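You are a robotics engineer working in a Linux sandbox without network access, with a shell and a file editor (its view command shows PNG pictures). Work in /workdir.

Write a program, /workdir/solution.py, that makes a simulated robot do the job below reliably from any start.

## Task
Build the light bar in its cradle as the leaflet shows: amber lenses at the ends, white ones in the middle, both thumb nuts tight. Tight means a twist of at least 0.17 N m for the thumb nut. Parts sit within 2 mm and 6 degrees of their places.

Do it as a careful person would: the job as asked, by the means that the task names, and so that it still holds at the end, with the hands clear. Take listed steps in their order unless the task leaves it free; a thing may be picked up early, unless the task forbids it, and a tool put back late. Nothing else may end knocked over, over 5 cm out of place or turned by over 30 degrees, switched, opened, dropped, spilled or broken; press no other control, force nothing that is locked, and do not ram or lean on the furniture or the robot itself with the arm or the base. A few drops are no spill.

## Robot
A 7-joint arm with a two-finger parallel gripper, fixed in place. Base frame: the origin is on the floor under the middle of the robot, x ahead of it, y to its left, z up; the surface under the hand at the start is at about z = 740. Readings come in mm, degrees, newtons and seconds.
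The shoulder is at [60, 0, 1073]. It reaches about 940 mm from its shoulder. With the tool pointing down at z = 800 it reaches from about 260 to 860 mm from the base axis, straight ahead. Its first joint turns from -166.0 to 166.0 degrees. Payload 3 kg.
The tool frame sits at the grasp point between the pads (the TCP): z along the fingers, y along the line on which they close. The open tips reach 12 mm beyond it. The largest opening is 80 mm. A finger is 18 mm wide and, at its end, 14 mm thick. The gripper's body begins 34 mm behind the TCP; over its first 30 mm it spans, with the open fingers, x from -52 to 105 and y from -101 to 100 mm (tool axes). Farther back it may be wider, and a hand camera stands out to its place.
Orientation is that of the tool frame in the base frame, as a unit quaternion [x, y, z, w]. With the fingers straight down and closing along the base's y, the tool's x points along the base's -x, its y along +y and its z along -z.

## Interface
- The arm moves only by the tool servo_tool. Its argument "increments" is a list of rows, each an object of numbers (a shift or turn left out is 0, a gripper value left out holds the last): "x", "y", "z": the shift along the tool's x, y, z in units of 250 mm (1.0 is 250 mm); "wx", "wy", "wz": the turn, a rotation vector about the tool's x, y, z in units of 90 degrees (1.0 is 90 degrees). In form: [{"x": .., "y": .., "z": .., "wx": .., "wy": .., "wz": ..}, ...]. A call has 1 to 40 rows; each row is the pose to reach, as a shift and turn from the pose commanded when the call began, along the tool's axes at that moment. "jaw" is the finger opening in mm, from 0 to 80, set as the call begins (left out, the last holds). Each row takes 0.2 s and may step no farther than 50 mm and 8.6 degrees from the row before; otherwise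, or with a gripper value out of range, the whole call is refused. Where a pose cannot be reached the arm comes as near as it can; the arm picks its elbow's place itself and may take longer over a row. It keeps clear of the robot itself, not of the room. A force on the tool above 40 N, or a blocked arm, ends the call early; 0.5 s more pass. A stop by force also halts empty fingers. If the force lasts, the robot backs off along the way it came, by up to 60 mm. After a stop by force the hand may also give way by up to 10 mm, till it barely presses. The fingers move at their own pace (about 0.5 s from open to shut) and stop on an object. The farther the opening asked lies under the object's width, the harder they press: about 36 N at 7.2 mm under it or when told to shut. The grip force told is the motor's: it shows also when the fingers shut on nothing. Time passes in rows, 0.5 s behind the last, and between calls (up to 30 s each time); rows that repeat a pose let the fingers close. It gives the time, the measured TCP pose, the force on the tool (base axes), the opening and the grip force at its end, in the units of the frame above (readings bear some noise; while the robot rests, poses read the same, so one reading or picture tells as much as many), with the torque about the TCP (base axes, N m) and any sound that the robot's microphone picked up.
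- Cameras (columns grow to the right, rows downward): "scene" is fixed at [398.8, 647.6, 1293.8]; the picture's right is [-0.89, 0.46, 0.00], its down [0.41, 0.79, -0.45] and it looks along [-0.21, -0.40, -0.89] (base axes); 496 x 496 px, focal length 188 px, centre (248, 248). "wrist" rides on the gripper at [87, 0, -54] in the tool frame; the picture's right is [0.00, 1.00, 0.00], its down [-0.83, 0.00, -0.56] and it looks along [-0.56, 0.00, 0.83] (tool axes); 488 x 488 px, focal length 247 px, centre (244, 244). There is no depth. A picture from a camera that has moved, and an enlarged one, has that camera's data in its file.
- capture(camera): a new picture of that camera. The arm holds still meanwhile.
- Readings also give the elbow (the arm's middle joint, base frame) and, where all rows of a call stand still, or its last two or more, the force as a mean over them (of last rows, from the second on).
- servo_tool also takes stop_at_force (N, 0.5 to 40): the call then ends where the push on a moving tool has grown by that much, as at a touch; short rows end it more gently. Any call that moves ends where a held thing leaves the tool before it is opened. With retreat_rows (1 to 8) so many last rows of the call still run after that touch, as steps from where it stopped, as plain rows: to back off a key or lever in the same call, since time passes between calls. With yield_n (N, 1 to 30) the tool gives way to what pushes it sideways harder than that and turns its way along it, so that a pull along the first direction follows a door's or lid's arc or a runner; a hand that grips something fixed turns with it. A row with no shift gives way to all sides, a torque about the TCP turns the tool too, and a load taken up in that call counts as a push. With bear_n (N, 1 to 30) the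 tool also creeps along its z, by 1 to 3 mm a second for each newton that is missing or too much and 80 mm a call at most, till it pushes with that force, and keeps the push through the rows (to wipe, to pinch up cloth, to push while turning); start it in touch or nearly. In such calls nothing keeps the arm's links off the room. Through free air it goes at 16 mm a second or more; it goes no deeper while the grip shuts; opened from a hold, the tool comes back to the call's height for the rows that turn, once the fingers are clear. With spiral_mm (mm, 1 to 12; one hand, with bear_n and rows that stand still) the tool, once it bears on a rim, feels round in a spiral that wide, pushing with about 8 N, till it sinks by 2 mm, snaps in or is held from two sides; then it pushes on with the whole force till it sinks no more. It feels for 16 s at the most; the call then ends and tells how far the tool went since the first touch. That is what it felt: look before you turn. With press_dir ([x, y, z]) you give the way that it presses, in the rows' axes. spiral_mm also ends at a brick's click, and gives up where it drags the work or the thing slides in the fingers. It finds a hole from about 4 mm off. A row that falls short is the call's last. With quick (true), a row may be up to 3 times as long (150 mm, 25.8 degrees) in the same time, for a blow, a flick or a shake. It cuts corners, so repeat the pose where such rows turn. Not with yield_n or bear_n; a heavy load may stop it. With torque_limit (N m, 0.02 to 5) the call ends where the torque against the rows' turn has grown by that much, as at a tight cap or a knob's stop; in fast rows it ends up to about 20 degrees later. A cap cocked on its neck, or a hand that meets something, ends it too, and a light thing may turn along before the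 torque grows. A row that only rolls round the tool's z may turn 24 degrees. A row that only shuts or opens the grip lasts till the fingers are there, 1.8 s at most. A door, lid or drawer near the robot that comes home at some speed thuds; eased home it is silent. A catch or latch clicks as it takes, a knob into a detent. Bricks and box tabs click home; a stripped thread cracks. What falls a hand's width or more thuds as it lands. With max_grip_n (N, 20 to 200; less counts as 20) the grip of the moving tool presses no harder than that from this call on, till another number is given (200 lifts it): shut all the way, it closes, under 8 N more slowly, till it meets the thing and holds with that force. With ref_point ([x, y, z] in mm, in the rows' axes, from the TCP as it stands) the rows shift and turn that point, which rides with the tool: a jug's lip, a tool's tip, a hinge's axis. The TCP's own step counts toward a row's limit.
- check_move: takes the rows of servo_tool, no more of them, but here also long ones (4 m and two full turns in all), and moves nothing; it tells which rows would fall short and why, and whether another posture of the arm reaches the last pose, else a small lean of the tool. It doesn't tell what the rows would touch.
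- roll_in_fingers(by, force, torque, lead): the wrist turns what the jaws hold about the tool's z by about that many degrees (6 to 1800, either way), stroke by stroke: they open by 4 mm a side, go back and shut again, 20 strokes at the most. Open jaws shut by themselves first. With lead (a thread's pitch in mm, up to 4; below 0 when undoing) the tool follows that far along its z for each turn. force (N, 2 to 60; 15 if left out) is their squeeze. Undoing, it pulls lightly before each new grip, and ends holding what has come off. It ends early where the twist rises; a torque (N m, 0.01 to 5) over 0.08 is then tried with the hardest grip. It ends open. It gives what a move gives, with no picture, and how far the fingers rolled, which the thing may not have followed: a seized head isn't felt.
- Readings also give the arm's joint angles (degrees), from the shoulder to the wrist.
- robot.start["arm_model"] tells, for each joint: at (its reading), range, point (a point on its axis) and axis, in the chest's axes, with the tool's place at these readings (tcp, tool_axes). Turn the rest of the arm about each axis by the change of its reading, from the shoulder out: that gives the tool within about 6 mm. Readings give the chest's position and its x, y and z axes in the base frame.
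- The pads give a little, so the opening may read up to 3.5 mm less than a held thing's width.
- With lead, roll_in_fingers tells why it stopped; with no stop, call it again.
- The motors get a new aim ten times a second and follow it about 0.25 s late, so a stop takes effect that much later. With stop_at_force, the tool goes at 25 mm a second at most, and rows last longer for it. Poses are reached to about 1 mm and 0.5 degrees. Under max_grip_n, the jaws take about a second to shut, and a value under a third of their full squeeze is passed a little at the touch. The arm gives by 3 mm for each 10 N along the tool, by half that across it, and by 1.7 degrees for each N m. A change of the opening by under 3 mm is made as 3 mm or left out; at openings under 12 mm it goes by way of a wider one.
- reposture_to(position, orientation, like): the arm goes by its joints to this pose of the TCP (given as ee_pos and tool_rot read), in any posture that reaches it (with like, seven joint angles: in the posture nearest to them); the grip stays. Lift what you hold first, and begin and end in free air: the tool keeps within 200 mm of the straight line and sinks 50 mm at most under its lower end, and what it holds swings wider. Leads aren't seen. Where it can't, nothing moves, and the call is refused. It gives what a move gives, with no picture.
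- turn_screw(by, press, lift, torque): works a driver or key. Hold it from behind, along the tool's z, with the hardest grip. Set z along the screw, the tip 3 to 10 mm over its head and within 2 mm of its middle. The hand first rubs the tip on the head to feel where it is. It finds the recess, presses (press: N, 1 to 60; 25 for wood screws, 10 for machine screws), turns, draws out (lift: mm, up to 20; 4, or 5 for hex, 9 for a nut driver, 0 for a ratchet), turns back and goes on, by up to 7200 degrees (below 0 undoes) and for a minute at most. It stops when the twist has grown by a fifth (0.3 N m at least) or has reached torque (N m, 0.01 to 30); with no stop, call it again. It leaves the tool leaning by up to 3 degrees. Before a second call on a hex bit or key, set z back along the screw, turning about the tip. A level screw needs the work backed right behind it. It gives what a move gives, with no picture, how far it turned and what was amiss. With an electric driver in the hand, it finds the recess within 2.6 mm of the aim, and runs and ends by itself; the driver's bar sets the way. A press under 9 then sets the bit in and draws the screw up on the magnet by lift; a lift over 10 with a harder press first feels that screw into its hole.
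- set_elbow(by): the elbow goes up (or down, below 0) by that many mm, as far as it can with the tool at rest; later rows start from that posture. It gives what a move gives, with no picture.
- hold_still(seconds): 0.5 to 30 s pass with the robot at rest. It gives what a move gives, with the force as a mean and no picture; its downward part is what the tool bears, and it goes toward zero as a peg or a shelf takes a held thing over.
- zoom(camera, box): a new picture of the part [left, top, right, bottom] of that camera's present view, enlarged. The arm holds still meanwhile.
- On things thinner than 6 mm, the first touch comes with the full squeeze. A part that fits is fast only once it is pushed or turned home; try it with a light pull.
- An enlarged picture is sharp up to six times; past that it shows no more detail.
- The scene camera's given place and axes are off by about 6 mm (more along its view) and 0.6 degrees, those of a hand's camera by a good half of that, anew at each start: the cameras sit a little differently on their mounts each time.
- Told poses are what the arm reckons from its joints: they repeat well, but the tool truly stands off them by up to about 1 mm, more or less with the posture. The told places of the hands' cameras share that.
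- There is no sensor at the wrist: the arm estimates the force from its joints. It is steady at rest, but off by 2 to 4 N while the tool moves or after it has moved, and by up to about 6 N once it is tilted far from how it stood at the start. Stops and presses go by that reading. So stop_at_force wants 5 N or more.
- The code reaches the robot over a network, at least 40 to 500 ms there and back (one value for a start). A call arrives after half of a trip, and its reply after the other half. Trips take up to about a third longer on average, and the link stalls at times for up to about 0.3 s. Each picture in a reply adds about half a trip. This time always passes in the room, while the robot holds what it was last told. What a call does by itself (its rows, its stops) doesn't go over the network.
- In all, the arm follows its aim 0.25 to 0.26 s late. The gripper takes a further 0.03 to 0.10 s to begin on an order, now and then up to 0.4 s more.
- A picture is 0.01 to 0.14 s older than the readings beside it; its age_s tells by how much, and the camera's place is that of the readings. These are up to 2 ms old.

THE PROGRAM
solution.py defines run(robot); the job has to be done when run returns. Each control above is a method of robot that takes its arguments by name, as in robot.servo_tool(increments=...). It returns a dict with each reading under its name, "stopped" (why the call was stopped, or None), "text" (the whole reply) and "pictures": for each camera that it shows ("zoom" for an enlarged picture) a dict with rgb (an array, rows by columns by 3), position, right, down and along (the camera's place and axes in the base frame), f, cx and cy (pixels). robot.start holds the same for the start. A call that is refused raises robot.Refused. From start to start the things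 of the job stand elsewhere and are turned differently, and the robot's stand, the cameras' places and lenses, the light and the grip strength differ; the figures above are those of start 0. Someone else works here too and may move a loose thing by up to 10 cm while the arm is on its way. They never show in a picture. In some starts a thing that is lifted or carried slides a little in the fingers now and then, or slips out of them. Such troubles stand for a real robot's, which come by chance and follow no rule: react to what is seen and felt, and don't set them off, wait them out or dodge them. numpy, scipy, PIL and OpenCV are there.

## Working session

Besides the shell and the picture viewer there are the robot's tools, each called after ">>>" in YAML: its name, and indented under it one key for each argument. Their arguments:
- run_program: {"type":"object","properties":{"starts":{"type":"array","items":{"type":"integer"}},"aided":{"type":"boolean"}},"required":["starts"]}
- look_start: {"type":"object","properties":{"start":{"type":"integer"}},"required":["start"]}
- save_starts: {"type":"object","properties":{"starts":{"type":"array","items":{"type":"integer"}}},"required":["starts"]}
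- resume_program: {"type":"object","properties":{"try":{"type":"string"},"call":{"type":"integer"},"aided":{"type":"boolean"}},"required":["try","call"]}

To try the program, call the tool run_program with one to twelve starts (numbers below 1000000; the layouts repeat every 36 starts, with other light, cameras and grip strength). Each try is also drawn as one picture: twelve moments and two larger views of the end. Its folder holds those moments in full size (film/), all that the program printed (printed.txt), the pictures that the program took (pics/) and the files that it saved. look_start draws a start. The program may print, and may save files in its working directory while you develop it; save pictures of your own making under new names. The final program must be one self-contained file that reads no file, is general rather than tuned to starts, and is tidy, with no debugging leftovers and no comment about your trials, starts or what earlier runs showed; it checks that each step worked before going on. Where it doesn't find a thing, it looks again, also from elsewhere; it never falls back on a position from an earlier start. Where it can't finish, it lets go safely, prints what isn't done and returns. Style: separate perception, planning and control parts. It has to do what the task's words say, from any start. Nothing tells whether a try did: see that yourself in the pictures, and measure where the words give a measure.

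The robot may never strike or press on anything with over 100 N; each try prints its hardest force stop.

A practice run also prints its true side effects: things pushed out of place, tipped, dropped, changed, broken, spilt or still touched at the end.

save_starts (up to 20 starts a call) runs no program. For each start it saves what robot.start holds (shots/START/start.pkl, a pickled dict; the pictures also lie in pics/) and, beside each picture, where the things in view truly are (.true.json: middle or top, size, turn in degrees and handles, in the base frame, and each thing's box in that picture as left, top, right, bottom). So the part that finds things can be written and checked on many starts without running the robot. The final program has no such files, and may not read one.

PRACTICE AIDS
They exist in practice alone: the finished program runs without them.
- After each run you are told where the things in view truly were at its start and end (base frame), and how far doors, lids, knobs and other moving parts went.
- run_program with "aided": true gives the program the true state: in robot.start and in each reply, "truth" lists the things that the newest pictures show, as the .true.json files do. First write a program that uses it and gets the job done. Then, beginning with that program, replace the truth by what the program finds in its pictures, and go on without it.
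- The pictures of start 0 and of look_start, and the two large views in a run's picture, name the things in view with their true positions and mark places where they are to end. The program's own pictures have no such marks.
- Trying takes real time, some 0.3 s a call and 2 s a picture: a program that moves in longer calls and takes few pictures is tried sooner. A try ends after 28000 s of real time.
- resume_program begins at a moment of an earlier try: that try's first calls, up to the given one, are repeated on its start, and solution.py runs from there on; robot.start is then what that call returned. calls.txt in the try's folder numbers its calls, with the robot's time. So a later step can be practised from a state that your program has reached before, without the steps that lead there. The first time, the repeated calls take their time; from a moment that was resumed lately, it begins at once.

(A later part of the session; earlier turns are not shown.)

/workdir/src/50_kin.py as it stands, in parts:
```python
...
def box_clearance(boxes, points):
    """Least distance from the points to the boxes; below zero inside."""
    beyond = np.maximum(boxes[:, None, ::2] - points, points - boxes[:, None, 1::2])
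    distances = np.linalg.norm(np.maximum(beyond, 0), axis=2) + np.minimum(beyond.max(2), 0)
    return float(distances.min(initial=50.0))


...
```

```bash
cd /workdir && cat src/80_build.py
```

```text
class Scout:
    """Takes the empty hand about to look at the table."""

    def __init__(self, robot, kinematics, arm, eye):
        self.robot, self.kinematics, self.arm, self.eye = robot, kinematics, arm, eye

    def find_cradle(self):
        for picture in self._overviews():
            cradle = self._cradle_in([picture])
            if cradle is not None:
                return cradle
        raise Stuck("the cradle is nowhere to be seen")

    def _cradle_in(self, pictures, otherwise=None):
        """The cradle's rough pose, with y pointing away from the robot."""
        found = [part for picture in pictures for part in find(picture, CRADLE, extent=900.0)]
        best = max(found, key=lambda part: part.quality, default=None)
        if best is None or best.quality < FAIR:
            return otherwise
        across = self.kinematics.polar(best.pose)[1] - 90
        note('rough cradle', twist(best.pose), best.quality)  #DEV
        return pose(*best.pose[:2, 3], TABLE_Z, yaw=across + wrap(heading(best.pose) - across, 180))

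    def _overviews(self):
        yield Picture(self.robot.start["pictures"]["scene"])
        yield self.eye.wide()
        self.arm.rise(TABLE_Z + 300)
        start = self.arm.tool
        for turn in -90, 0, 90, 180:
            self.arm.swing(tool_pose(start[:3, 3], self.kinematics.polar(start)[1] + turn))
            yield self.eye.wide()
            yield Picture(self.robot.capture(camera="scene")["pictures"]["scene"])

    def tour(self, cradle, stops=(300, 60, -180, -420)):
        """Wide and enlarged pictures from high above the line of the cradle."""
        wides, halves = [], []
        self.arm.rise(TABLE_Z + 290)
        places = [cradle @ pose(x) for x in stops]
        if gap(places[0], self.arm.tool) > gap(places[-1], self.arm.tool):
            places.reverse()
        for distance, bearing in map(self.kinematics.polar, places):
            position = self.kinematics.place(min(distance, 700), bearing, TABLE_Z + 290)
            self.arm.travel(tool_pose(position, heading(cradle) + 180, 20))
            wides.append(self.eye.wide())
            halves += self.eye.halves()
        return wides, halves

    def calibrate_camera(self, cradle):
        """Look at the fingers and, from three sides, at the cradle. Gives the cradle's pose."""
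        finger_views, cradle_views = [], []
        for turn, x, z in (180, 60, 140), (90, 0, 160), (0, -60, 140):
            self.arm.travel(tool_pose(transform(cradle, (x, 0, z)), heading(cradle) + turn))
            for opening in (20, 80) if len(finger_views) < 2 else ():
                self.arm.jaws(opening)
                span = [(20, -opening / 2 - 25, 0), (-20, opening / 2 + 25, 0)]
                picture = self.eye.close(transform(self.arm.tool, span))
                fit = match_fingers(picture)
                note('fingers', fit.support)  #DEV
                if fit.support > 0.6:
                    finger_views.append((picture, fit))
                    self.eye.mount = inverse(fit.pose) @ picture.camera
            picture = self.eye.close(corners(Part(CRADLE, cradle), 15))
            fit = match_widely(picture, CRADLE.shape, cradle, (10, 10, 4, 1, 1, 2))
            note('cradle', fit.support, fit.pieces)  #DEV
            if fit.seen:
                cradle_views.append((picture, fit))
                cradle = pose(*fit.pose[:2, 3], TABLE_Z, yaw=heading(fit.pose))
        if not cradle_views or len(finger_views + cradle_views) < 3:
            raise Stuck("the hand camera could not be calibrated")
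        self.eye.mount, cradle = calibrate(finger_views, cradle_views)
        self.eye.table_tint = table_tint([picture for picture, _ in cradle_views], cradle)
        note('mount', twist(inverse(TOLD_MOUNT) @ self.eye.mount), twist(cradle), abs(calibrate.errors[12:]).max())  #DEV
        return cradle

    def explore(self, steps):
        self.kinematics.room = cradle = self.find_cradle()
        views = self.tour(cradle)
        bench = Bench(self.calibrate_camera(self._cradle_in(views[0], cradle)), steps)
        self.kinematics.room = bench.cradle.pose
        wides, halves = ([self.eye.picture(view.data) for view in group] for group in views)
        leaflet = find_leaflet(wides, bench.cradle.pose)
        bench.scenery += [leaflet] if leaflet.quality > 10 else []
        bench.spot(wides, halves)
        return bench

    def go_above(self, bench, frame, height, turn, tilt=20):
        """Bring the camera to look down on a place, from the side that the turn gives."""
        distance, bearing = self.kinematics.polar(frame)
        position = self.kinematics.place(np.clip(distance, 330, 720), bearing, TABLE_Z + height)
        wanted, cloud = tool_pose(position, bearing + turn, tilt), cloud_of(bench.everything())
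        for goal in wanted, *subdivide([wanted, self.kinematics.off_wall(wanted)], 15, 8):
            if self.kinematics.posture(goal) is not None:
                break
        self.arm.travel(raised(goal, lifted_clear([goal], 80, cloud, 12)), cloud)

    def look_over(self, bench, frame):
        """Bring the table around a place up to date. Gives the nearest spots with unknown things."""
        self.go_above(bench, frame, 220, 180 * (self.kinematics.polar(frame)[0] > 480))
        wide = self.eye.wide()
        bench.forget_missing(wide)
        bench.spot([wide], self.eye.halves() + [self.eye.around(frame, 130)])
        return sorted(bench.unexplained(wide), key=lambda spot: gap(spot, frame))[:2]

    def seek_stray(self, bench, kind, frames):
        """Look from three sides at place after place for a part that fell; true if it was found."""
        for frame in frames:
            pictures = []
            for turn in -100, 20, 140:
                self.go_above(bench, frame, 240 if kind.long else 150, turn, 20 * kind.long)
                pictures.append(self.eye.around(frame, kind.radius + 75))
            for part in find_strays(pictures, kind, np.r_[frame[:2, 3], TABLE_Z + 30], bench.known):
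                if bench.within_bounds(part.floor):
                    note('!! seek', frame[:2, 3], transform(part.pose, (0, 0, kind.size[2] / 2)), round(lean(part.pose)))  #DEV
                    bench.enter_stray(part)
                    return True
            note('!! seek', frame[:2, 3], None)  #DEV
        return False

    def track_down(self, bench, kind, frame):
        """Find a part that has left this place: standing near by, toppled, or lying on others."""
        known = bench.stock(kind)
        spots = self.look_over(bench, frame)
        new = [part for part in bench.loose
               if part.kind is kind and all(gap(part.pose, old.pose) > 15 for old in known)]
        if not any(part.quality > 0.55 for part in new):
            bench.strike_off(*new)
            spots += [part.pose for part in new if gap(part.pose, frame) > 50]
            if not self.seek_stray(bench, kind, [*spots, frame]):
                bench.loose += new

    def search(self, bench, kind):
        """Look over the table from afar, then from nearer, then over the bar, till a part turns up."""
        bench.spot(*self.tour(bench.cradle.pose, (380, 190, 0, -190, -380, -520)))
        spots = []
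        for x, y in ((400, 170), (400, -80), (200, -120), (0, -120), (-200, -120), (-400, -80),
                     (-400, 170), (-200, 100), (0, 100), (200, 100)):
            if not bench.stock(kind):
                spots += [spot for spot in self.look_over(bench, bench.cradle.pose @ pose(x, y))
                          if all(gap(spot, other) > 40 for other in spots)]
        spots += [bench.bar @ pose(x) for x in (0, -140, 140)]
        if not (bench.stock(kind) or self.seek_stray(bench, kind, spots)):
            raise Stuck(f"no {kind.name} is to be found")


@dataclass
class Load:
    """What the fingers hold; held is its pose in the tool frame."""
    kind: Kind
    held: np.ndarray
    width: float
    awkward: bool
    blocked: bool = False


class Builder:
    """Works through the leaflet, checking each step before the next."""

    def __init__(self, robot):
        self.kinematics = Kinematics(robot.start)
        self.arm = Arm(robot, self.kinematics)
        self.eye = Eye(robot, self.arm)
        self.scout = Scout(robot, self.kinematics, self.arm, self.eye)
        self.todo, self.failed = leaflet_steps(), []
        self.bench = self.load = None

    def build(self):
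        self.bench = self.bench or self.scout.explore(list(self.todo))
        for _ in range(len(self.todo) + 6):
            checkpoint(self)  #DEV
            if self.todo[0].kind is COVER:
                self.inspect()
            step = self.todo[0]
            self.fit(step)
            self.bench.done.append(step)
            if step.kind is NUT:
                self.tighten(step)
            self.todo.pop(0)
            if not self.todo:
                return
        raise Stuck("parts keep coming out of their places")

    def fit(self, step):
        self.failed = []
        for _ in range(14):
            try:
                if not self.load:
                    self.pick(*self.approach(step.kind))
                    if not self.load.awkward and self.place(step):
                        return
                self.park()
            except Trouble as trouble:
                print(f"{step}: {trouble}")
                note('!! trouble', trouble)  #DEV
                if not (self.load and self.arm.holding) and self.recover(step):
                    return
        raise Stuck(f"the {step} could not be fitted")

    def recover(self, step):
        """Look afresh where something went wrong; true if a lost part fell into its place."""
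        place, lost = self.arm.tool, self.load
        self.let_go()
        if not lost:
            self.scout.look_over(self.bench, place)
        elif gap(place, self.bench.seated(step).pose) < 40 and self.sits(step):
            return True
        else:
            self.scout.track_down(self.bench, step.kind, place)
        return False

    # ---- Picking ----

    def grasp_for(self, part, loyalty=0):
        cloud = cloud_of(self.bench.everything(part), near=part.pose)
        return plan_grasp(self.kinematics, part, cloud, self.arm.tool, self.failed, loyalty)

    def choose(self, kind):
        """The part to take, and its grasp: one that fell on something, or else the easiest."""
        if not self.bench.stock(kind):
            self.scout.search(self.bench, kind)
        return min(((part, self.grasp_for(part)) for part in self.bench.stock(kind)),
                   key=lambda pair: pair[1].cost - 1000 * pair[0].astray if pair[1] else np.inf)

    def approach(self, kind):
        """Hover over a part till it is seen where it was expected. Gives it and the grasp for it."""
        for attempt in range(3):
            part, grasp = self.choose(kind)
            for loyalty in 10, 100, 100, 100:
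                expected = part.pose
                if not (grasp and self.hover(grasp, 90 if kind.long else 55)
                        and self.bench.confirm(self.eye.close(corners(part, 25)), part)):
                    break
                grasp = self.grasp_for(part, loyalty)
                if (grasp and angle_between(self.arm.tool, grasp.tool) < 8
                        and gap(expected, part.pose) < 2.5):
                    return part, grasp
            note('!! no approach', grasp is not None, twist(part.pose))  #DEV
            self.failed += [grasp.tool] if grasp else []
            if part in self.bench.loose and not attempt:
                self.scout.look_over(self.bench, part.pose)
            else:
                self.bench.strike_off(part)
                self.scout.track_down(self.bench, kind, part.pose)
        raise Trouble(f"no {kind.name} can be got at")

    def hover(self, grasp, height):
        cloud, goal = cloud_of(self.bench.everything()), raised(grasp.tool, height)
        return self.arm.travel(raised(goal, lifted_clear([goal], 80, cloud, 6)), cloud)

    def pick(self, part, grasp):
        note('grasp', part.pose[:2, 3], round(self.kinematics.polar(part.pose)[0]), 'leans', tool_leans(grasp.tool).round(), round(grasp.opening), round(grasp.cost), grasp.awkward)  #DEV
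        self.failed.append(grasp.tool)
        if not self.arm.follow(plan_descent(part, grasp.tool), jaw=grasp.opening, stop_at_force=8):
            if np.linalg.norm(self.arm.tool[:3, 3] - grasp.tool[:3, 3]) > 2.5:
                raise Trouble("the fingers did not get down to the part")
            self.arm.follow([raised(self.arm.tool, 1.5)])
        squeeze = (min(grasp.width, *part.kind.size[:2]) if grasp.awkward else grasp.width) - 10
        self.arm.jaws(squeeze) or self.arm.jaws(squeeze)
        state(self.arm, 'shut')  #DEV
        if not self.arm.holding or self.arm.opening > grasp.width + 3:
            raise Trouble("the fingers did not close on the part")
        self.failed.pop()
        self.bench.strike_off(part)
        held = squared(part.kind, inverse(self.arm.tool) @ part.pose, self.arm.opening)
        self.load = Load(part.kind, held, self.arm.opening, grasp.awkward)

    # ---- Carrying ----

    def held_part(self):
        return Part(self.load.kind, self.arm.tool @ self.load.held, 1.0)

    def check_grip(self):
        if not self.arm.holding:
            raise Trouble("the part slipped out of the fingers")

    def carry(self, goal):
        """Take the held part to a pose of the tool; once stopped, the arm feels its way."""
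        for _ in range(2):
            path = plan_carry(self.kinematics, self.arm.aim, goal, self.load.kind, self.load.held,
                              cloud_of(self.bench.everything()))
            arrived = self.arm.follow(path, **{"stop_at_force": 10} if self.load.blocked else {})
            self.check_grip()
            if arrived:
                return
            self.load.blocked = True
        raise Trouble("the arm was stopped while carrying")

    def measure_load(self, *also):
        """See how the part sits in the fingers, in a picture that also holds these points."""
        picture = self.eye.close(np.concatenate([corners(self.held_part(), 12), *also]))
        for spread in (4, 3, 4, 4, 6, 3), (9, 3, 9, 8, 18, 6):
            fit = match_widely(picture, self.load.kind.shape, picture.tool @ self.load.held, spread,
                               faces_of(self.bench.built))
            note('held', twist(inverse(picture.tool @ self.load.held) @ fit.pose), round(fit.support, 2), fit.pieces)  #DEV
            if fit.seen:
                self.load.held = inverse(picture.tool) @ fit.pose
                return picture
        self.arm.follow([], pause=1)
        self.check_grip()
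        raise Trouble("the part is not seen in the fingers")

    def open_and_rise(self):
        opening = min(max(self.load.width if self.load else 0, self.arm.opening) + 9, 80.0)
        self.arm.rise(max(TRAVEL_Z, self.arm.aim[2, 3] + 2), pause=3, jaw=opening)

    def let_go(self):
        self.open_and_rise()
        self.load = None

    def park(self):
        """Set the held part down on the table."""
        kind = self.load.kind
        spot = plan_parking(self.kinematics, self.bench, kind, self.load.held, self.arm.tool)
        if spot is None:
            raise Stuck("there is no room to set a part down")
        note('!! park', spot[:3, 3])  #DEV
        self.carry(raised(setting_down(kind, self.load.held, spot), 30))
        with suppress(Trouble):
            self.measure_load()
        goal = setting_down(kind, self.load.held, self.held_part().levelled().pose)
        self.set_down(raised(goal, lifted_clear([goal], 70, cloud_of(self.bench.everything()), 0)))

    def set_down(self, goal):
        self.arm.follow([raised(goal, height) for height in range(10, -5, -2)], stop_at_force=8)
        self.bench.enter(self.held_part().levelled())
        self.let_go()

    # ---- Placing ----

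    def place(self, step):
        """Seat the held part and let go; false if it has to be taken in another way first."""
        seat = self.bench.seated(step).pose
        for wobble in (0.8 * (step.kind is COVER), 0.8, 1.2, 1.6):
            if not self.turn_to_fit(step, seat):
                return False
            self.carry(raised(seat, max(step.entry + 28, 52)) @ inverse(self.load.held))
            picture = self.measure_load(corners(self.bench.seated(step), 30))
            seat = self.bench.measure_seat(picture, step, self.held_part())
            hovering = self.load.held
            if not self.turn_to_fit(step, seat):
                return False
            if not np.allclose(hovering, self.load.held):
                continue
            self.arm.follow(plan_entry(step, seat, self.load.held, wobble),
                            stop_at_force=8 + 4 * wobble)
            state(self.arm, 'in')  #DEV
            self.check_grip()
            self.measure_load()
            note('seated', twist(inverse(seat) @ self.held_part().pose))  #DEV
            offset = inverse(seat) @ self.held_part().pose
            if is_home(step.kind, offset):
                break
            note('!! not in')  #DEV
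        else:
            return False
        if slid_past_thread(step.kind, offset):
            self.load.held = self.load.held @ NUT.sides[-1]
            raise Trouble("the thread does not take, so the nut has to be turned over")
        self.open_and_rise()
        if not self.sits(step):
            raise Trouble("the part does not sit in its place")
        self.load = None
        return True

    def turn_to_fit(self, step, seat):
        held = plan_placing(self.kinematics, step, seat, self.load.held, self.load.width,
                            cloud_of(self.bench.everything()))
        if held is not None:
            self.load.held = held
        return held is not None

    def offset_in_place(self, step):
        """How a part sits in its place, seen from here or else from other sides; None if it is out."""
        seated = self.bench.seated(step)
        for turn in None, 0, 90 if step.x > 0 else -90:
            if turn is not None:
                note('!! look again')  #DEV
                self.scout.go_above(self.bench, seated.pose, 130, turn)
            offset = self.bench.measure_placed(self.eye.close(corners(seated, 20)), step)
            if is_home(step.kind, offset):
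                return offset
        return None

    def sits(self, step):
        return self.offset_in_place(step) is not None

    def inspect(self):
        """A last look at the open bar; a part that has come out of its place is to be redone."""
        self.scout.go_above(self.bench, self.bench.bar, 170, 0)
        picture = self.eye.close(corners(self.bench.cradle))
        for step in self.bench.done[::-1]:
            if step.kind in (DRIVER, AMBER_LENS, WHITE_LENS, BLOCK):
                if not (is_home(step.kind, self.bench.measure_placed(picture, step))
                        or self.sits(step)):
                    self.bench.done.remove(step)
                    self.todo.insert(0, step)
                    self.scout.track_down(self.bench, step.kind, self.bench.seated(step).pose)

    def tighten(self, step):
        """Run a thumb nut down its stud till it is on the cover and has twice borne the twist."""
        stop, borne = "", 0
        for _ in range(14):
            offset = self.offset_in_place(step)
            if offset is None:
                raise Stuck("the thumb nut is not on its stud")
            borne += "torque asked for" in stop and offset[2, 3] < 2.2
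            if borne == 2:
                return
            middle = transform(self.bench.seated(step).pose @ offset, (0, 0, TIP_REACH + 2.5))
            grip = tool_pose(middle, heading(self.arm.aim))
            self.arm.follow([grip], stop_at_force=8)
            stop = self.arm.roll(by=1800, force=60, torque=NUT_TORQUE, lead=PITCH)
            note('roll', [l for l in self.arm.reading['text'].split('\n') if l.split(':')[0] not in QUIET])  #DEV
        raise Stuck("the thumb nut does not come tight")

    def withdraw(self):
        """Leave nothing in the fingers and take the hand clear of the work."""
        with suppress(Trouble, Stuck):
            if self.load and self.arm.holding:
                self.park()
        if self.load and self.arm.holding:
            self.set_down(raised(self.arm.aim, TABLE_Z - self.held_part().pose[2, 3]))
        self.let_go()
        self.arm.rise(TABLE_Z + 220)


def run(robot):
    builder = Builder(robot)
    try:
        builder.build()
    except (Stuck, robot.Refused) as reason:
        print(f"Stopped: {reason}. Not done: {', '.join(map(str, builder.todo))}.")
    else:
        print("The light bar is built and both thumb nuts are tight.")
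    builder.withdraw()
```

```bash
cd /workdir && cat src/00_head.py src/70_arm.py src/40_bench.py src/36_stray.py
```

```text
"""Build the four-spot light bar in its cradle.

Units are mm, degrees and newtons. A pose is a 4 x 4 matrix. A part's frame sits in the
middle of its underside, with x along the finished bar and z up.
"""
import itertools
from contextlib import suppress
from dataclasses import dataclass, field
from functools import cache, cached_property, lru_cache

import cv2
import numpy as np
from scipy import ndimage
from scipy.optimize import least_squares
from scipy.spatial import cKDTree
from scipy.spatial.distance import cdist
from scipy.spatial.transform import Rotation

TABLE_Z = 740.0


class Trouble(Exception):
    """A step did not work; it may be tried again."""


class Stuck(Exception):
    """The job cannot go on."""


# ======================================================================================
# Geometry
# ======================================================================================

def rotation(vector):
    """Rotation matrix of a rotation vector in degrees."""
    return cv2.Rodrigues(np.radians(np.asarray(vector, float)))[0]


def pose(x=0.0, y=0.0, z=0.0, roll=0.0, pitch=0.0, yaw=0.0):
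    """Pose from a shift and a rotation vector."""
    result = np.eye(4)
    result[:3, :3] = rotation([roll, pitch, yaw])
    result[:3, 3] = x, y, z
    return result


def twist(frame):
    """The six numbers from which pose() would build this frame."""
    return np.r_[frame[:3, 3], Rotation.from_matrix(frame[:3, :3]).as_rotvec(degrees=True)]


def inverse(frame):
    return np.linalg.inv(frame)


def transform(frame, points):
    return np.asarray(points, float) @ frame[:3, :3].T + frame[:3, 3]


def wrap(angle, period=360.0):
    return (angle + period / 2) % period - period / 2


def heading(frame):
    """Turn about the vertical, read from the y axis so that it suits parts and the tool."""
    return float(np.degrees(np.arctan2(-frame[0, 1], frame[1, 1])))


def lean(frame):
    """Angle between the frame's z axis and straight up."""
    return float(np.degrees(np.arccos(np.clip(frame[2, 2], -1, 1))))


def gap(first, second):
    """Level distance between two frames."""
    return float(np.linalg.norm(first[:2, 3] - second[:2, 3]))


def angle_between(first, second):
    cosine = (np.sum(first[:3, :3] * second[:3, :3]) - 1) / 2
    return float(np.degrees(np.arccos(np.clip(cosine, -1, 1))))


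def raised(frame, height):
    return pose(z=height) @ frame


def unit(vectors):
    return vectors / (np.linalg.norm(vectors, axis=-1, keepdims=True) + 1e-12)



# ======================================================================================
# Control
# ======================================================================================

TRAVEL_Z = TABLE_Z + 165  # a move by the joints may sag by 50 mm, and must still clear the studs


class Arm:
    """Moves the tool, and keeps track of the commanded pose from which all rows are reckoned."""

    def __init__(self, robot, kinematics):
        self.robot, self.kinematics = robot, kinematics
        self.reading = robot.start
        self.aim, self.asked_opening = self.tool, self.opening

    @property
    def tool(self):
        frame = pose(*self.reading["ee_pos"])
        frame[:3, :3] = Rotation.from_quat(self.reading["tool_rot"]).as_matrix()
        return frame

    @property
    def opening(self):
        return self.reading["gripper_width"]

    @property
    def holding(self):
        return self.opening - self.asked_opening > 4

    def follow(self, waypoints, pause=0, **options):
        """Go straight through the waypoints; false if the arm was stopped or fell short."""
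        poses = [self.aim] * pause + subdivide([self.aim, *waypoints], 40, 8)
        names, scale = ("x", "y", "z", "wx", "wy", "wz"), np.repeat([250.0, 90.0], 3)
        self.asked_opening = options.get("jaw", self.asked_opening)
        while poses:
            changes = [twist(inverse(self.aim) @ aim) for aim in poses[:40]]
            changes = list(itertools.takewhile(lambda row: np.linalg.norm(row[3:]) < 165, changes))
            rows = [dict(zip(names, (change / scale).tolist())) for change in changes]
            path, poses = [self.aim, *poses[:len(rows)]], poses[len(rows):]
            if not self._note(self.robot.servo_tool(increments=rows, **options), path):
                return False
        return True

    def jaws(self, opening):
        return self.follow([], pause=3, jaw=float(np.clip(opening, 0, 80)))

    def rise(self, z, **options):
        lift = z - self.aim[2, 3]
        if lift > 1:
            self.follow([raised(self.aim, min(lift, 75)), self.kinematics.overhead(self.aim, z)],
                        **options)

    def swing(self, goal):
        """Go by the joints, which also brings the elbow back upright."""
        joints = self.kinematics.posture(goal)
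        if joints is None:
            return False
        try:
            return self._note(self.robot.reposture_to(
                position=goal[:3, 3].tolist(), like=joints.tolist(),
                orientation=Rotation.from_matrix(goal[:3, :3]).as_quat().tolist()), [goal, goal])
        except self.robot.Refused as refusal:
            note('!! refused', refusal)  #DEV
            return False

    def travel(self, goal, cloud=np.zeros((0, 3))):
        """Take the empty hand to a pose, passing well above the points of the cloud."""
        kinematics = self.kinematics
        path = route(kinematics, *(kinematics.overhead(tool, TRAVEL_Z) for tool in (self.aim, goal)))
        height = TRAVEL_Z + lifted_clear(path, 80, cloud, 22)
        self.rise(height)
        above = kinematics.overhead(goal, max(height, goal[2, 3]))
        start, end = kinematics.off_wall(self.aim), kinematics.off_wall(above)
        if start is not self.aim:
            self.follow([start])
        if not (self.swing(end) or self.follow(route(kinematics, self.aim, end), stop_at_force=10)):
            return False
        if np.allclose(end, goal) and self.opening > 75:
            return True
        return self.follow([goal] if end is above else [above, goal], jaw=80.0)

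    def roll(self, **options):
        self.reading = self.robot.roll_in_fingers(**options)
        self.aim, self.asked_opening = self.tool, self.opening
        return self.reading["stopped"] or ""

    def _note(self, reading, path):
        """Keep a reply and work out the commanded pose; true if the move ran to its end."""
        self.reading = reading
        stopped = reading["stopped"] or ""
        if "on the row's line" in stopped:
            fine = subdivide(path, 0.3, 0.3)
            self.aim = min(fine, key=lambda aim: np.linalg.norm(aim[:3, 3] - reading["ee_pos"]))
        else:
            self.aim = path[-1]
        error = twist(inverse(self.aim) @ self.tool)
        short = np.linalg.norm(error[:3]) > 6 or np.linalg.norm(error[3:]) > 3
        short = short or "as far as the arm can" in reading["text"]
        if short or stopped and "on the row's line" not in stopped:
            note('!! stop', error, [l for l in reading['text'].split('\n') if l.split(':')[0] not in QUIET])  #DEV
            self.aim = self.tool
        return not (stopped or short)


def subdivide(waypoints, step, turn):
    """Poses along straight lines through the waypoints, leaving out the first."""
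    poses = []
    for start, end in zip(waypoints, waypoints[1:]):
        change = twist(inverse(start) @ end)
        parts = max(np.linalg.norm(change[:3]) / step, np.linalg.norm(change[3:]) / turn)
        count = max(1, int(np.ceil(parts)))
        poses += [start @ pose(*change * (index + 1) / count) for index in range(count)]
    return poses


class Eye:
    """Takes pictures with the wrist camera, from wherever the arm stands."""

    def __init__(self, robot, arm):
        self.robot, self.arm = robot, arm
        self.mount, self.table_tint = TOLD_MOUNT, None
        self.lens = robot.start["pictures"]["wrist"]

    def wide(self):
        return self.picture(self.robot.capture(camera="wrist")["pictures"]["wrist"])

    def close(self, points):
        """An enlarged picture of the square that holds these points."""
        local = transform(inverse(self.arm.tool @ self.mount), points)
        full = len(self.lens["rgb"])
        pixels = np.clip(full / 2 + self.lens["f"] * local[:, :2] / np.maximum(local[:, 2:], 1),
                         0, full)
        side = int(max(np.ptp(pixels, axis=0).max(), full / 4))
        corner = np.clip((pixels.min(0) + pixels.max(0) - side) / 2, 0, full - side).astype(int)
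        return self._zoom(np.r_[corner, corner + side].tolist())

    def around(self, frame, reach):
        """An enlarged picture of the table under a frame."""
        angles = np.arange(8) * np.pi / 4
        rim = frame[:2, 3] + reach * np.c_[np.cos(angles), np.sin(angles)]
        return self.close(np.c_[rim, np.full(8, TABLE_Z + 25)])

    def halves(self):
        """Two enlarged pictures of the view above the fingers."""
        full = len(self.lens["rgb"])
        side = int(0.62 * full)
        return [self._zoom([left, 10, left + side, 10 + side]) for left in (0, full - side)]

    def _zoom(self, box):
        return self.picture(self.robot.zoom(camera="wrist", box=box)["pictures"]["zoom"])

    def picture(self, data):
        return Picture(data, self.mount, self.arm.opening, self.table_tint)


class Bench:
    """What is known to stand on the table. The bar's frame is that of the seated heat sink."""

    def __init__(self, cradle, steps):
        self.cradle = Part(CRADLE, cradle)
        self.bar = cradle @ pose(z=CRADLE_FLOOR)
        self.scenery, self.loose, self.refuted = [Part(RIG, cradle)], [], []
        self.steps, self.done = steps, []

    def wanted(self, kind):
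        return sum(step.kind is kind and step not in self.done for step in self.steps)

    def stock(self, kind):
        """The surest sightings of a kind, as many as are still wanted."""
        parts = [part for part in self.loose if part.kind is kind]
        return sorted(parts, key=lambda part: -part.quality)[:self.wanted(kind)]

    def seated(self, step):
        return Part(step.kind, self.bar @ pose(step.x, 0, step.z))

    @property
    def built(self):
        return [self.cradle, *map(self.seated, self.done)]

    @property
    def known(self):
        """The things that are beyond doubt: not faint, nor more of a kind than the kit has."""
        return self.built + [part for part in self.loose
                             if part.quality > FAIR and part in self.stock(part.kind)]

    def everything(self, but=None):
        return [part for part in self.scenery + self.built + self.loose if part is not but]

    def spot(self, wides, halves):
        """Add the wanted parts that the pictures show: long ones from afar, small ones enlarged."""
        faces = faces_of(self.scenery + self.built)
        for picture, kind in itertools.product(wides + halves, LOOSE_KINDS):
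            if self.wanted(kind) and kind.long == (picture in wides):
                for part in find(picture, kind, faces):
                    if self.credible(part):
                        self.enter(part)
        self.loose = [part for part in self.loose
                      if part.quality > FAIR or part in self.stock(part.kind)]
        note('bench', [(p.kind.name, *p.pose[:2, 3].round().tolist(), round(float(p.quality), 2)) for p in self.loose])  #DEV

    def credible(self, part):
        """A sighting has to be the better, the more often such a one was refuted at its place."""
        doubts = sum(other.kind is part.kind and overlap(part, other) for other in self.refuted)
        return (part.quality > (FAINT, FAIR, SURE)[min(doubts, 2)]
                and not any(overlap(part, other) for other in self.built))

    def enter(self, part):
        rivals = [other for other in self.loose if overlap(part, other)]
        if all(other.quality < part.quality for other in rivals):
            self.strike_off(*rivals)
            self.loose.append(part)

    def strike_off(self, *parts):
        self.loose = [part for part in self.loose if part not in parts]

    def enter_stray(self, part):
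        """Add a part that was seen from all sides, in place of what it had been taken for."""
        self.strike_off(*(other for other in self.loose
                          if overlap(part, other) and other not in self.known))
        self.loose.append(part if part.astray else part.levelled())

    def unexplained(self, picture):
        """Spots on the table where something lies that is not known."""
        spots = likely_poses(picture, ODDMENT, 260.0, faces_of(self.scenery + self.known))
        return [spot for spot in spots if self.within_bounds(spot)
                and not any(overlap(Part(ODDMENT, spot), thing) for thing in self.known)]

    def within_bounds(self, frame):
        """Whether a place belongs to the work place, which the leaflet and its drawings do not."""
        for leaflet in (part for part in self.scenery if part.kind is LEAFLET):
            x, y, _ = transform(inverse(leaflet.pose), frame[:3, 3])
            if abs(x) < LEAFLET.size[0] / 2 and y > -3:
                return False
        x, y, _ = transform(inverse(self.cradle.pose), frame[:3, 3])
        return -520 < x < 560 and -230 < y < 400

    def forget_missing(self, picture):
        """Strike off the loose parts that should be in plain view and are not."""
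        for part in self.loose:
            if picture.shows(corners(part)[4:], faces_of(self.everything(part))).all():
                fit = match(picture, part.kind.shape, part.pose, STANDING)
                if not fit.seen and sighting(picture, part.kind, fit).quality < FAINT:
                    self.strike_off(part)

    def confirm(self, picture, part):
        """Sharpen a loose part's pose from close by, or strike it off if it is not there."""
        faces = faces_of(self.everything(part))
        fit = fit_standing(picture, part.kind, part.pose, STANDING, faces)
        if fit.support < 0.65:
            wide = match_widely(picture, part.kind.shape, fit.pose, (8, 8, 4, 6, 6, 12), faces)
            moved = Part(part.kind, wide.pose)
            guesses = [moved.pose if moved.astray else moved.levelled().pose]
            guesses += [] if part.kind in REVERSIBLE else [fit.pose @ part.kind.sides[-1]]
            for guess in guesses:
                other = fit_standing(picture, part.kind, guess, STANDING, faces)
                fit = other if other.evidence > 1.2 * fit.evidence else fit
        note('look', twist(inverse(part.pose) @ fit.pose), round(fit.support, 2), fit.pieces)  #DEV
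        if fit.seen and right_colour(picture, part.kind, fit.pose, faces):
            part.pose, part.quality = fit.pose, max(part.quality, fit.support)
            return True
        self.strike_off(part)
        self.refuted.append(part)
        return False

    def measure_bar(self, picture, others=()):
        """Follow the heat sink, which has a little play in the cradle."""
        faces = faces_of([part for part in [*self.built, *others] if part.kind is not SINK])
        fit = match(picture, SINK.shape, self.bar, (0.5, 0.5, 0.2, 0.05, 0.05, 0.15), faces)
        if fit.support > 0.6:
            x, y, *_, yaw = twist(inverse(self.bar) @ fit.pose) * fit.pieces / (fit.pieces + 20)
            self.bar = self.bar @ pose(x, y, yaw=yaw)
        note('bar', twist(inverse(self.cradle.pose) @ fit.pose), round(fit.support, 2), fit.pieces)  #DEV

    def measure_seat(self, picture, step, held):
        """Where to aim: between the part's place on the bar and the part that it rests on."""
        if self.done:
            self.measure_bar(picture, [held])
        seat = self.seated(step).pose
        if step.base:
            base = self.seated(step.base)
            others = [self.seated(other) for other in self.done if other is not step.base]
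            fit = match(picture, base.kind.shape, base.pose, (0.7, 0.7, 0.3, 0.1, 0.1, 0.7),
                        faces_of([held, *others]))
            note('base', twist(inverse(base.pose) @ fit.pose), round(fit.support, 2), fit.pieces)  #DEV
            if fit.support > 0.6:
                x, y, *_, yaw = twist(inverse(base.pose) @ fit.pose) / 2
                seat = seat @ pose(x, y, yaw=yaw)
        return seat

    def measure_placed(self, picture, step):
        """How a placed part sits against its place on the bar; None if it is not seen there."""
        seat = self.seated(step).pose
        others = [self.cradle, *(self.seated(other) for other in self.done if other is not step)]
        fit = match_widely(picture, step.kind.shape, seat, (2, 2, 4, 2, 2, 3), faces_of(others))
        note('placed', twist(inverse(seat) @ fit.pose), round(fit.support, 2), fit.pieces)  #DEV
        if (fit.seen and fit.support > PLAINLY
                and right_colour(picture, step.kind, fit.pose, faces_of(others))):
            return inverse(seat) @ fit.pose
        return None


def directions(ends):
    """The nearest of twelve directions for each line in a picture."""
    across, down = (ends[:, 1] - ends[:, 0]).T
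    return np.rint(np.arctan2(down, across) * 12 / np.pi).astype(int) % 12


def edge_maps(picture, shrink, known):
    """For each direction: where the shrunk picture has such an edge, and no known part has."""
    small = cv2.resize(picture.rgb, None, fx=1 / shrink, fy=1 / shrink, interpolation=cv2.INTER_AREA)
    across, down = (cv2.Sobel(np.log(small + 12), -1, *order) / 8 for order in ((1, 0), (0, 1)))
    strength = np.linalg.norm(np.hypot(across, down), axis=2) + 1e-6
    maps = np.float32([np.linalg.norm(down * np.cos(angle) - across * np.sin(angle), axis=2)
                       for angle in np.arange(12) * np.pi / 12])
    maps = (maps / strength) ** 16 * ramp(strength, 0.02, 0.06)
    for part in known:
        edges = transform(part.pose, part.kind.shape.edges)
        ends = picture.project(edges[picture.shows(edges.mean(1), faces_of(known))]) / shrink
        for line, direction in zip(np.rint(ends).astype(int).tolist(), directions(ends)):
            cv2.line(maps[direction], *line, 0, 3)
    maps = ndimage.gaussian_filter(ndimage.maximum_filter(maps, (1, 2, 2)), (0, 1, 1))
    return maps - 0.7 * ndimage.gaussian_filter(maps, (0, 8, 8))


def stray_turns(kind):
    """All ways in which a fallen part may be turned; a long one is taken to stay fairly level."""
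    if kind.long:
        return [pose(yaw=yaw) @ pose(roll=roll, pitch=pitch) for yaw, roll, pitch in
                itertools.product(range(0, 180, 4), range(-45, 46, 15), (-12, 0, 12))]
    return [pose(yaw=yaw) @ pose(pitch=tilt) @ pose(yaw=spin) for tilt in range(0, 181, 15)
            for yaw in np.linspace(0, 360, int(30 * np.sin(np.radians(tilt))) + 1, endpoint=False)
            for spin in range(0, kind.symmetry, 15)]


class NewEdges:
    """The edges in a picture of a place that no known part accounts for."""

    def __init__(self, picture, kind, middle, known):
        self.picture, self.kind, self.ray = picture, kind, middle - picture.eye
        cell = 3.0 if kind.long else 1.2
        self.shrink = cell * picture.focal / np.linalg.norm(self.ray)
        self.pad = int(2.5 * (kind.radius + 20) / cell)
        maps = edge_maps(picture, self.shrink, known)
        self.shifted = np.lib.stride_tricks.sliding_window_view(
            np.pad(maps, [(0, 0)] + [(self.pad, self.pad)] * 2), maps.shape[1:], (1, 2))

    def scores(self, frame):
        """How well the part lies on them, both along and across, with its origin at each pixel."""
        eye = transform(inverse(frame), self.picture.eye)
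        edges = self.kind.shape.edges_from(eye)
        edges = transform(frame, edges[~hidden(edges.mean(1), eye, self.kind.shape.faces)])
        ends = (self.picture.project(edges) - self.picture.project(frame[:3, 3])) / self.shrink
        columns, rows = np.clip(np.rint(ends.mean(1)).astype(int) + self.pad, 0, 2 * self.pad).T
        ways = directions(ends)
        spins = np.exp(ways * 1j * np.pi / 6)
        along = (spins * spins.sum().conjugate()).real > 0
        first, second = (self.shifted[ways[group], rows[group], columns[group]].sum(0)
                         / np.float32(group.sum() + 2) for group in (along, ~along))
        return 0.25 * (first + second) + 0.5 * np.minimum(first, second)

    def score(self, frame):
        scores = self.scores(frame)
        pixel = (self.picture.project(frame[:3, 3]) + 0.5) / self.shrink
        column, row = np.clip(pixel.astype(int), 1, len(scores) - 1)
        return scores[row - 1:row + 2, column - 1:column + 2].max()

    def likely_poses(self):
        options = []
        for z, turn in itertools.product((15, 42, 68), stray_turns(self.kind)):
            eye = self.picture.eye
            centre = eye + self.ray * (TABLE_Z + z - eye[2]) / self.ray[2]
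            frame = pose(*centre) @ turn @ pose(z=-self.kind.size[2] / 2)
            scores = self.scores(frame)
            row, column = np.unravel_index(scores.argmax(), scores.shape)
            towards = self.picture.ray((np.array([column, row]) + 0.5) * self.shrink - 0.5)
            swing = np.degrees(np.cross(unit(frame[:3, 3] - eye), towards))
            options.append((scores[row, column], pose(*eye, *swing) @ pose(*-eye) @ frame))
        return [frame for _, frame in sorted(options, key=lambda option: -option[0])[:60]]


def has_room(part, others):
    """Whether a part is above the table, with its middle in none of the others."""
    def middle(thing):
        return thing.pose @ pose(z=thing.kind.size[2] / 2)

    return corners(part)[:, 2].min() > TABLE_Z - 7 and not any(
        (abs((inverse(middle(other)) @ middle(part))[:3, 3]) < np.array(other.kind.size) / 2 - 2).all()
        for other in others if other.kind is not CRADLE)


def find_strays(pictures, kind, middle, known):
    """Sightings of a part that fell near a place, however it lies, from pictures all round."""
    views, options = [NewEdges(picture, kind, middle, known) for picture in pictures], []
    for view, second in zip(views, pictures[1:] + pictures[:1]):
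        spread = (8, 5, 10, 8, 5, 2) if kind.long else (5, 5, 5, 7, 7, 7)
        fits = [match(view.picture, kind.shape, guess, spread) for guess in view.likely_poses()]
        for fit in sorted(fits, key=lambda fit: -fit.evidence * view.score(fit.pose))[:8]:
            ray = unit(fit.pose[:3, 3] - view.picture.eye)
            frame = max((match(second, kind.shape, pose(*ray * depth) @ fit.pose, (2, 2, 2, 4, 4, 3))
                         for depth in range(-18, 19, 6)), key=lambda found: found.evidence).pose
            checks = [match(picture, kind.shape, frame, (1, 1, 1, 2, 2, 1.5)) for picture in pictures]
            support = np.mean([check.support for check in checks])
            novelty = np.mean([other.score(check.pose) for other, check in zip(views, checks)])
            if (support > kind.shape.least + 0.08 and novelty > 0.2
                    and has_room(Part(kind, frame), known)
                    and all(right_colour(picture, kind, frame) for picture in pictures)):
                # Of two like ends, the one that faces up or away from the robot counts as the top.
                reverse = kind in REVERSIBLE and frame[:3, 2] @ middle < 0
                options.append((novelty * sum(check.evidence for check in checks),
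                                Part(kind, frame @ kind.sides[-1] if reverse else frame, 1.0)))
                note('stray', twist(frame), np.array([novelty] + [found.support for found in checks]))  #DEV
    return [part for _, part in sorted(options, key=lambda option: -option[0])]
```

```bash
cd /workdir && cat dev/t10.py; cat /tmp/a.py; cat dev/mk.sh dev/tail.py dev/drop.py dev/nonut.py dev/lib.py
```

```text
from lib import *
t=time.time(); print([len(grasp_options(k)) for k in LOOSE_KINDS],[grasp_options(k)[0].width for k in LOOSE_KINDS],time.time()-t)
for s in map(int,sys.argv[1:]) if sys.argv[1:] else range(36):
    K,B=layout(s); line=f'{s}'; t=time.time(); now=tool_pose(transform(B.cradle.pose,(0,0,140)),heading(B.cradle.pose))
    for step in leaflet_steps():
        c=[p for p in B.loose if p.kind is step.kind]
        if c:
            gs=[(plan_grasp(K,p,cloud_of(B.everything(p),p.pose),now,[]),p) for p in c]; g,p=min(gs,key=lambda x:x[0].cost if x[0] else 1e9); B.loose.remove(p)
            if g is None: line+=f' | NOGRASP {step} r{K.polar(p.pose)[0]:.0f}'
            else:
                cloud=cloud_of(B.everything()); held=inverse(g.tool)@p.pose; h=plan_placing(K,step,B.seated(step).pose,held,g.width,cloud) if not g.awkward else None
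                if g.cost>32 or h is None or abs(tool_leans(g.tool)[1])>1 or p.kind.long and g.cost>20: line+=f' | {step.kind.name[:8]} r{K.polar(p.pose)[0]:.0f} {tool_leans(g.tool).round().astype(int)} y{wrap(heading(g.tool)-heading(p.pose),180):.0f} z{g.tool[2,3]-740:.0f} room{clearance(g.tool,g.opening,cloud):.1f} c{g.cost:.0f}'
                if h is None:
                    spot=plan_parking(K,B,p.kind,held,g.tool); line+=' NOPARK' if spot is None else f' park{plan_grasp(K,Part(p.kind,spot),cloud,now,[]).cost:.0f}'
                    if spot is None: continue
                    h=held; goal=raised(setting_down(p.kind,h,spot),30)
                else: goal=raised(B.seated(step).pose,max(step.entry+28,52))@inverse(h)
                path=plan_carry(K,g.tool,goal,p.kind,h,cloud); now=goal
                bad=sum(K.posture(x) is None for x in path)
                if bad or max(x[2,3] for x in path)>900: line+=f' | PATH {step} bad{bad} z{max(x[2,3] for x in path):.0f}'
        B.done.append(step)
    print(line,f'{time.time()-t:.0f}s',flush=True)
from lib import *
for r,k,tw in ('18',AMBER_LENS,[ 420.66,470.51,758.4,89.35,20.45,-129.75]),('22',BLOCK,[523.47,225.6,751.58,-37.07,84.84,37.65]):
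    K,B,c=bench_of(sorted(glob.glob(f'../runs/027_start{r}/ck*'))[-1]); p=Part(k,pose(*tw),1); B.loose=[q for q in B.loose if gap(q.pose,p.pose)>25]
    print(r,transform(inverse(B.bar),p.floor[:3,3]),heading(inverse(B.bar)@p.floor),lean(p.pose),p.stance)
    for rem in None,COVER:
        g=plan_grasp(K,p,cloud_of([q for q in B.everything() if q.kind is not rem],p.pose),c['aim']); print(rem and rem.name,g and (g.cost,tool_leans(g.tool)))
#!/bin/sh
# mk.sh final | mk.sh [extra tail files]
cd /workdir
if [ "$1" = final ]; then cat src/*.py | grep -v '#DEV$' > solution.py; else cat src/*.py dev/tail.py "$@" > solution.py; fi
python3 -m py_compile solution.py && rm -rf __pycache__

# ---- dev tail ----
import pickle,time as _time,io
np.set_printoptions(precision=2,suppress=True,linewidth=170)
LOG=open('log.txt','w'); T0=_time.time(); CALLS=[0]; PICS=[]
QUIET={'time_s','tool_rot','joint angles','elbow','chest position','chest axes',"joints allow a turn about the tool's z of",'truth','mean force'}
def note(*a): print(f'[{CALLS[0]} p{len(PICS)}]',*a,file=LOG,flush=True)
def state(a,tag): r=a.reading; note('   ',tag,r['ee_pos'],'F',r['force'],'w',r['gripper_width'],r['finger_force'],(r['stopped'] or '')[:18])
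KINDS={k.name:k for k in LOOSE_KINDS+(LEAFLET,RIG)}|{"surroundings":RIG}
def checkpoint(b):
    note('==',b.todo[0],'t',b.arm.reading['time_s'],'real',round(_time.time()-T0))
    P=lambda ps:[(p.kind.name,p.pose,p.quality) for p in ps]
    pickle.dump(dict(mount=b.eye.mount,tint=b.eye.table_tint,cradle=b.bench.cradle.pose,bar=b.bench.bar,scenery=P(b.bench.scenery),loose=P(b.bench.loose),done=len(b.bench.done),aim=b.arm.aim,
        reading={k:v for k,v in b.arm.reading.items() if k not in('pictures','truth')}),open(f'ck{CALLS[0]:03d}.pkl','wb'))
class Proxy:
    def __init__(s,r): s.r=r; s.start=r.start; s.Refused=r.Refused
    def __getattr__(s,n):
        def f(**k):
            CALLS[0]+=1; out=getattr(s.r,n)(**k)
            if out.get('pictures'):
                PICS.append(1)
                if 'truth' in out: print(len(PICS),[(t['name'],t['centre'],t.get('yaw'),t.get('tilt')) for t in out['truth']],file=open('truth.txt','a'))
            for l in out['text'].split('\n'):
                if any(w in l.lower() for w in('sound','heard','thud','crack','click')): note('!! sound',l)
            return out
        return f
def restore(robot,path):
    c=pickle.load(open(path,'rb')); robot=Proxy(robot); robot.start=pickle.load(open('/workdir/shots/0/start.pkl','rb')); b=Builder(robot); CALLS[0]=int(path[-7:-4])
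    b.eye.mount,b.eye.table_tint=c['mount'],c['tint']; b.bench=B=Bench(c['cradle'],list(b.todo)); B.bar=c['bar']
    B.scenery,B.loose=([Part(KINDS[n],p,q) for n,p,q in c[k]] for k in('scenery','loose')); B.done=b.todo[:c['done']]; b.todo=b.todo[c['done']:]
    b.arm.reading,b.arm.aim=c['reading'],c['aim']; return b
_run=run
def run(robot):
    _run(Proxy(robot)); note('== end real',round(_time.time()-T0))

import os
START=int(os.getcwd().split('start')[-1]); RNG=np.random.default_rng(START+1000*int(os.getcwd().split('/')[-1][:3]))
_carry=Builder.carry
def carry(b,goal):
    far=gap(b.arm.aim,goal)>100 and gap(goal,b.bench.seated(b.todo[0]).pose)<40
    if far and len(b.bench.done)>=SKIP[START%len(SKIP)] and RNG.random()<PDROP:
        path=subdivide([b.arm.aim]+plan_carry(b.kinematics,b.arm.aim,goal,b.load.kind,b.load.held,cloud_of(b.bench.everything())),4,8)
        d=RNG.uniform(0,DMAX); i=[gap(p,goal)<=d for p in path].index(True)
        b.arm.follow(path[:i][::-8][::-1]+[path[i]]); b.arm.follow([b.arm.aim@pose(pitch=RNG.uniform(-5,5))]); b.arm.jaws(b.arm.opening+5); b.arm.jaws(b.load.width-10)
        r=b.eye.robot.capture(camera='scene').get('truth',[])+b.eye.robot.capture(camera='wrist').get('truth',[])
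        ts=sorted((t for t in r if b.load.kind.name.lower() in t['name']),key=lambda t:np.linalg.norm(np.array(t['centre'][:2])-b.arm.tool[:2,3]))
        note('!! DROP',b.load.kind.name,round(d),{str((transform(inverse(b.bench.bar),t['centre']).round().tolist(),t.get('yaw'),t.get('tilt'))) for t in ts[:3]})
        b.check_grip()
    _carry(b,goal)
Builder.carry=carry
PDROP=0.4; DMAX=60; SKIP=[0,3,6,9,12,14]

Builder.tighten=lambda s,st: None
import glob,json,pickle,sys,time,types,os
_src=''.join(open(f).read() for f in sorted(glob.glob('/workdir/src/*.py')))
open('/tmp/sol_dev.py','w').write(_src+'\ndef note(*a): pass\n'); sys.path.insert(0,'/tmp')
from sol_dev import *
import sol_dev
def raw(path):
    d=json.load(open(path.replace('.png','.json'))); d['rgb']=cv2.imread(path)[:,:,::-1].copy(); return d
def load(path,mount=TOLD_MOUNT,opening=80):
    return Picture(raw(path),None if 'scene' in path else mount,opening)
NAMES={'finned heat sink':SINK,'driver block':DRIVER,'square led module':MODULE,'square reflector':REFLECTOR,'amber lens':AMBER_LENS,'white lens':WHITE_LENS,'end block':BLOCK,'window cover':COVER,'thumb nut':NUT}
def truth(start):
    out=[]
    for f in sorted(glob.glob(f'/workdir/shots/{start%36}/pics/*.true.json')):
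        for t in json.load(open(f))['things']:
            if t['name'] not in NAMES: continue
            p=pose(t['centre'][0],t['centre'][1],740,yaw=t.get('yaw',0))
            if all(gap(p,q)>3 for _,q in out): out.append((NAMES[t['name']],p))
    return out
def canvas(pic,s=2,g=0.8):
    return cv2.resize((255*(pic.rgb[:,:,::-1]/255)**g).astype('u1'),None,fx=s,fy=s,interpolation=cv2.INTER_CUBIC)
def draw(im,pic,shape,P,col=(0,255,0),faces=()):
    s=im.shape[0]/pic.rgb.shape[0]
    e=transform(P,shape.edges_from(transform(inverse(P),pic.eye)))
    ok=pic.shows(e.reshape(-1,3),[transform(P,shape.faces),*faces]).reshape(-1,2).all(1)
    for a,b in ((pic.project(e[ok])+0.5)*s-0.5)*16:
        cv2.line(im,tuple(a.astype(int)),tuple(b.astype(int)),col,1,cv2.LINE_AA,4)
def mont(name,ims,cols,size=None):
    if size: ims=[cv2.resize(i,(size,size),interpolation=cv2.INTER_AREA) for i in ims]
    ims=list(ims)
    while len(ims)%cols: ims.append(ims[0]*0)
    cv2.imwrite('/workdir/view/'+name+'.png',np.vstack([np.hstack(ims[i:i+cols]) for i in range(0,len(ims),cols)]))
np.set_printoptions(precision=2,suppress=True,linewidth=170)
def survey(d):
    c=pickle.load(open(sorted(glob.glob(d+'/ck*.pkl'))[0],'rb')); fs=sorted(glob.glob(d+'/pics/*.png'))[2:]
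    P=[Picture(raw(f),c['mount'],80,c['tint']) for f in fs[:17]]
    return c,P[0:12:3],[p for i,p in enumerate(P[:12]) if i%3],P[12:]
def layout(s):
    L=pickle.load(open('/workdir/dev/lay.pkl','rb')); L.update(pickle.load(open('/workdir/dev/lay2.pkl','rb')))
    K=Kinematics(pickle.load(open(f'/workdir/shots/{s}/start.pkl','rb'))); cr,lf=L[s]; B=Bench(cr,leaflet_steps()); B.scenery+=[Part(LEAFLET,p) for p in lf]
    B.loose=[Part(k,p,1) for k,p in truth(s)]; K.room=cr; return K,B
def runpic(r,n,opening=80):
    d='/workdir/runs/'+r.replace('_','_start'); c=pickle.load(open(sorted(glob.glob(d+'/ck*.pkl'))[0],'rb'))
    L=sorted(glob.glob(d+'/pics/*.png'),key=lambda f:(int(f.split('/')[-1].split('_')[0]),f))
    return c,Picture(raw(L[n+1]),c['mount'],opening,c['tint'])
KINDS={k.name:k for k in LOOSE_KINDS+(LEAFLET,RIG)}|{"surroundings":RIG}
def bench_of(path):
    c=pickle.load(open(path,'rb')); B=Bench(c['cradle'],leaflet_steps()); B.bar=c['bar']; B.done=B.steps[:c['done']]
    B.scenery,B.loose=([Part(KINDS[n],p,q) for n,p,q in c[k]] for k in('scenery','loose'))
    K=Kinematics(pickle.load(open("/workdir/shots/0/start.pkl","rb"))); K.room=c["cradle"]; return K,B,c
```

```bash
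cd /workdir && sed -i 's/distances.min(initial=50.0)/distances.min(initial=100.0)/' src/50_kin.py && cd dev && (python3 t10.py $(seq 0 17) > /tmp/o1.txt 2>&1 & python3 t10.py $(seq 18 35) > /tmp/o2.txt 2>&1; wait); cat /tmp/o1.txt /tmp/o2.txt | cut -c1-330 | head -40
```

```text
[1152, 8032, 1088, 3840, 1776, 1776, 7936, 1660, 960] [np.float64(56.0), np.float64(44.0), np.float64(40.0), np.float64(42.0), np.float64(42.0), np.float64(42.0), np.float64(48.0), np.float64(56.0), np.float64(23.182999999999996)] 4.328016042709351
0 | LED modu r818 [-20   0] y0 z20 room5.9 c42 park8 | reflecto r839 [-20   0] y0 z16 room11.6 c38 park7 | end bloc r621 [10  0] y90 z33 room6.2 c53 park12 | window c r657 [0 0] y0 z38 room3.1 c25 | PATH window cover bad0 z946 4s
1 | reflecto r855 [-20   0] y0 z16 room7.8 c37 park8 | window c r675 [ 0 -4] y0 z31 room4.6 c27 | PATH window cover bad0 z917 2s
2 | heat sin r278 [20  0] y0 z16 room26.1 c27 2s
3 | reflecto r802 [ 0 -4] y-90 z17 room7.9 c26 2s
4 | LED modu r834 [20  0] y60 z16 room8.1 c112 park8 3s
5 1s
6 2s
7 | PATH amber lens at +97 mm bad1 z861 3s
8 | heat sin r282 [10  0] y0 z16 room43.3 c21 | PATH window cover bad0 z904 2s
9 | heat sin r278 [20  0] y0 z16 room34.2 c27 | LED modu r399 [0 0] y-90 z14 room6.3 c34 park7 | reflecto r713 [10  0] y-90 z15 room4.6 c34 3s
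10 2s
11 | driver b r248 [20  0] y0 z18 room39.7 c39 5s
12 1s
13 | end bloc r508 [30  0] y0 z26 room39.6 c42 park9 | window c r657 [0 0] y0 z38 room4.7 c21 2s
14 2s
15 | LED modu r844 [20  0] y0 z20 room5.6 c39 | PATH reflector at +45 mm bad1 z846 | PATH end block at -137 mm bad0 z937 2s
16 | end bloc r840 [40  0] y-60 z26 room3.2 c136 park8 3s
17 | LED modu r817 [-10   0] y-45 z15 room6.3 c92 park9 3s
[1152, 8032, 1088, 3840, 1776, 1776, 7936, 1660, 960] [np.float64(56.0), np.float64(44.0), np.float64(40.0), np.float64(42.0), np.float64(42.0), np.float64(42.0), np.float64(48.0), np.float64(56.0), np.float64(23.182999999999996)] 4.316401958465576
18 | PATH amber lens at -97 mm bad0 z928 | end bloc r500 [0 0] y-90 z26 room44.0 c36 park9 3s
19 | LED modu r843 [20  0] y0 z16 room38.1 c33 1s
20 | PATH driver block bad1 z840 2s
21 | LED modu r209 [30  0] y0 z17 room5.9 c40 park10 4s
22 | LED modu r687 [0 0] y-90 z18 room6.3 c39 park8 | PATH reflector at +45 mm bad1 z846 | end bloc r645 [-20   0] y0 z26 room13.7 c39 park8 2s
23 2s
24 2s
25 | LED modu r640 [0 0] y90 z14 room11.0 c33 park8 | LED modu r722 [-20   0] y-90 z16 room5.7 c64 park10 | PATH LED module at +97 mm bad1 z897 | end bloc r692 [-30   0] y-90 z30 room5.7 c89 park9 | PATH window cover bad0 z907 5s
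26 | LED modu r803 [ 0 -4] y0 z17 room2.2 c42 2s
27 | LED modu r583 [20  0] y-45 z16 room3.0 c105 park7 | PATH window cover bad0 z917 6s
28 2s
29 2s
30 | reflecto r862 [30  0] y-0 z17 room13.6 c50 park8 3s
31 | reflecto r823 [0 9] y0 z20 room23.1 c43 park8 2s
32 | LED modu r577 [0 0] y90 z14 room22.4 c33 park9 | PATH window cover bad0 z926 2s
33 | heat sin r298 [ 0 -2] y0 z16 room29.0 c16 2s
34 1s
35 | LED modu r849 [30  0] y-45 z17 room10.9 c107 park9 | window c r565 [0 0] y0 z38 room4.1 c21 4s
```

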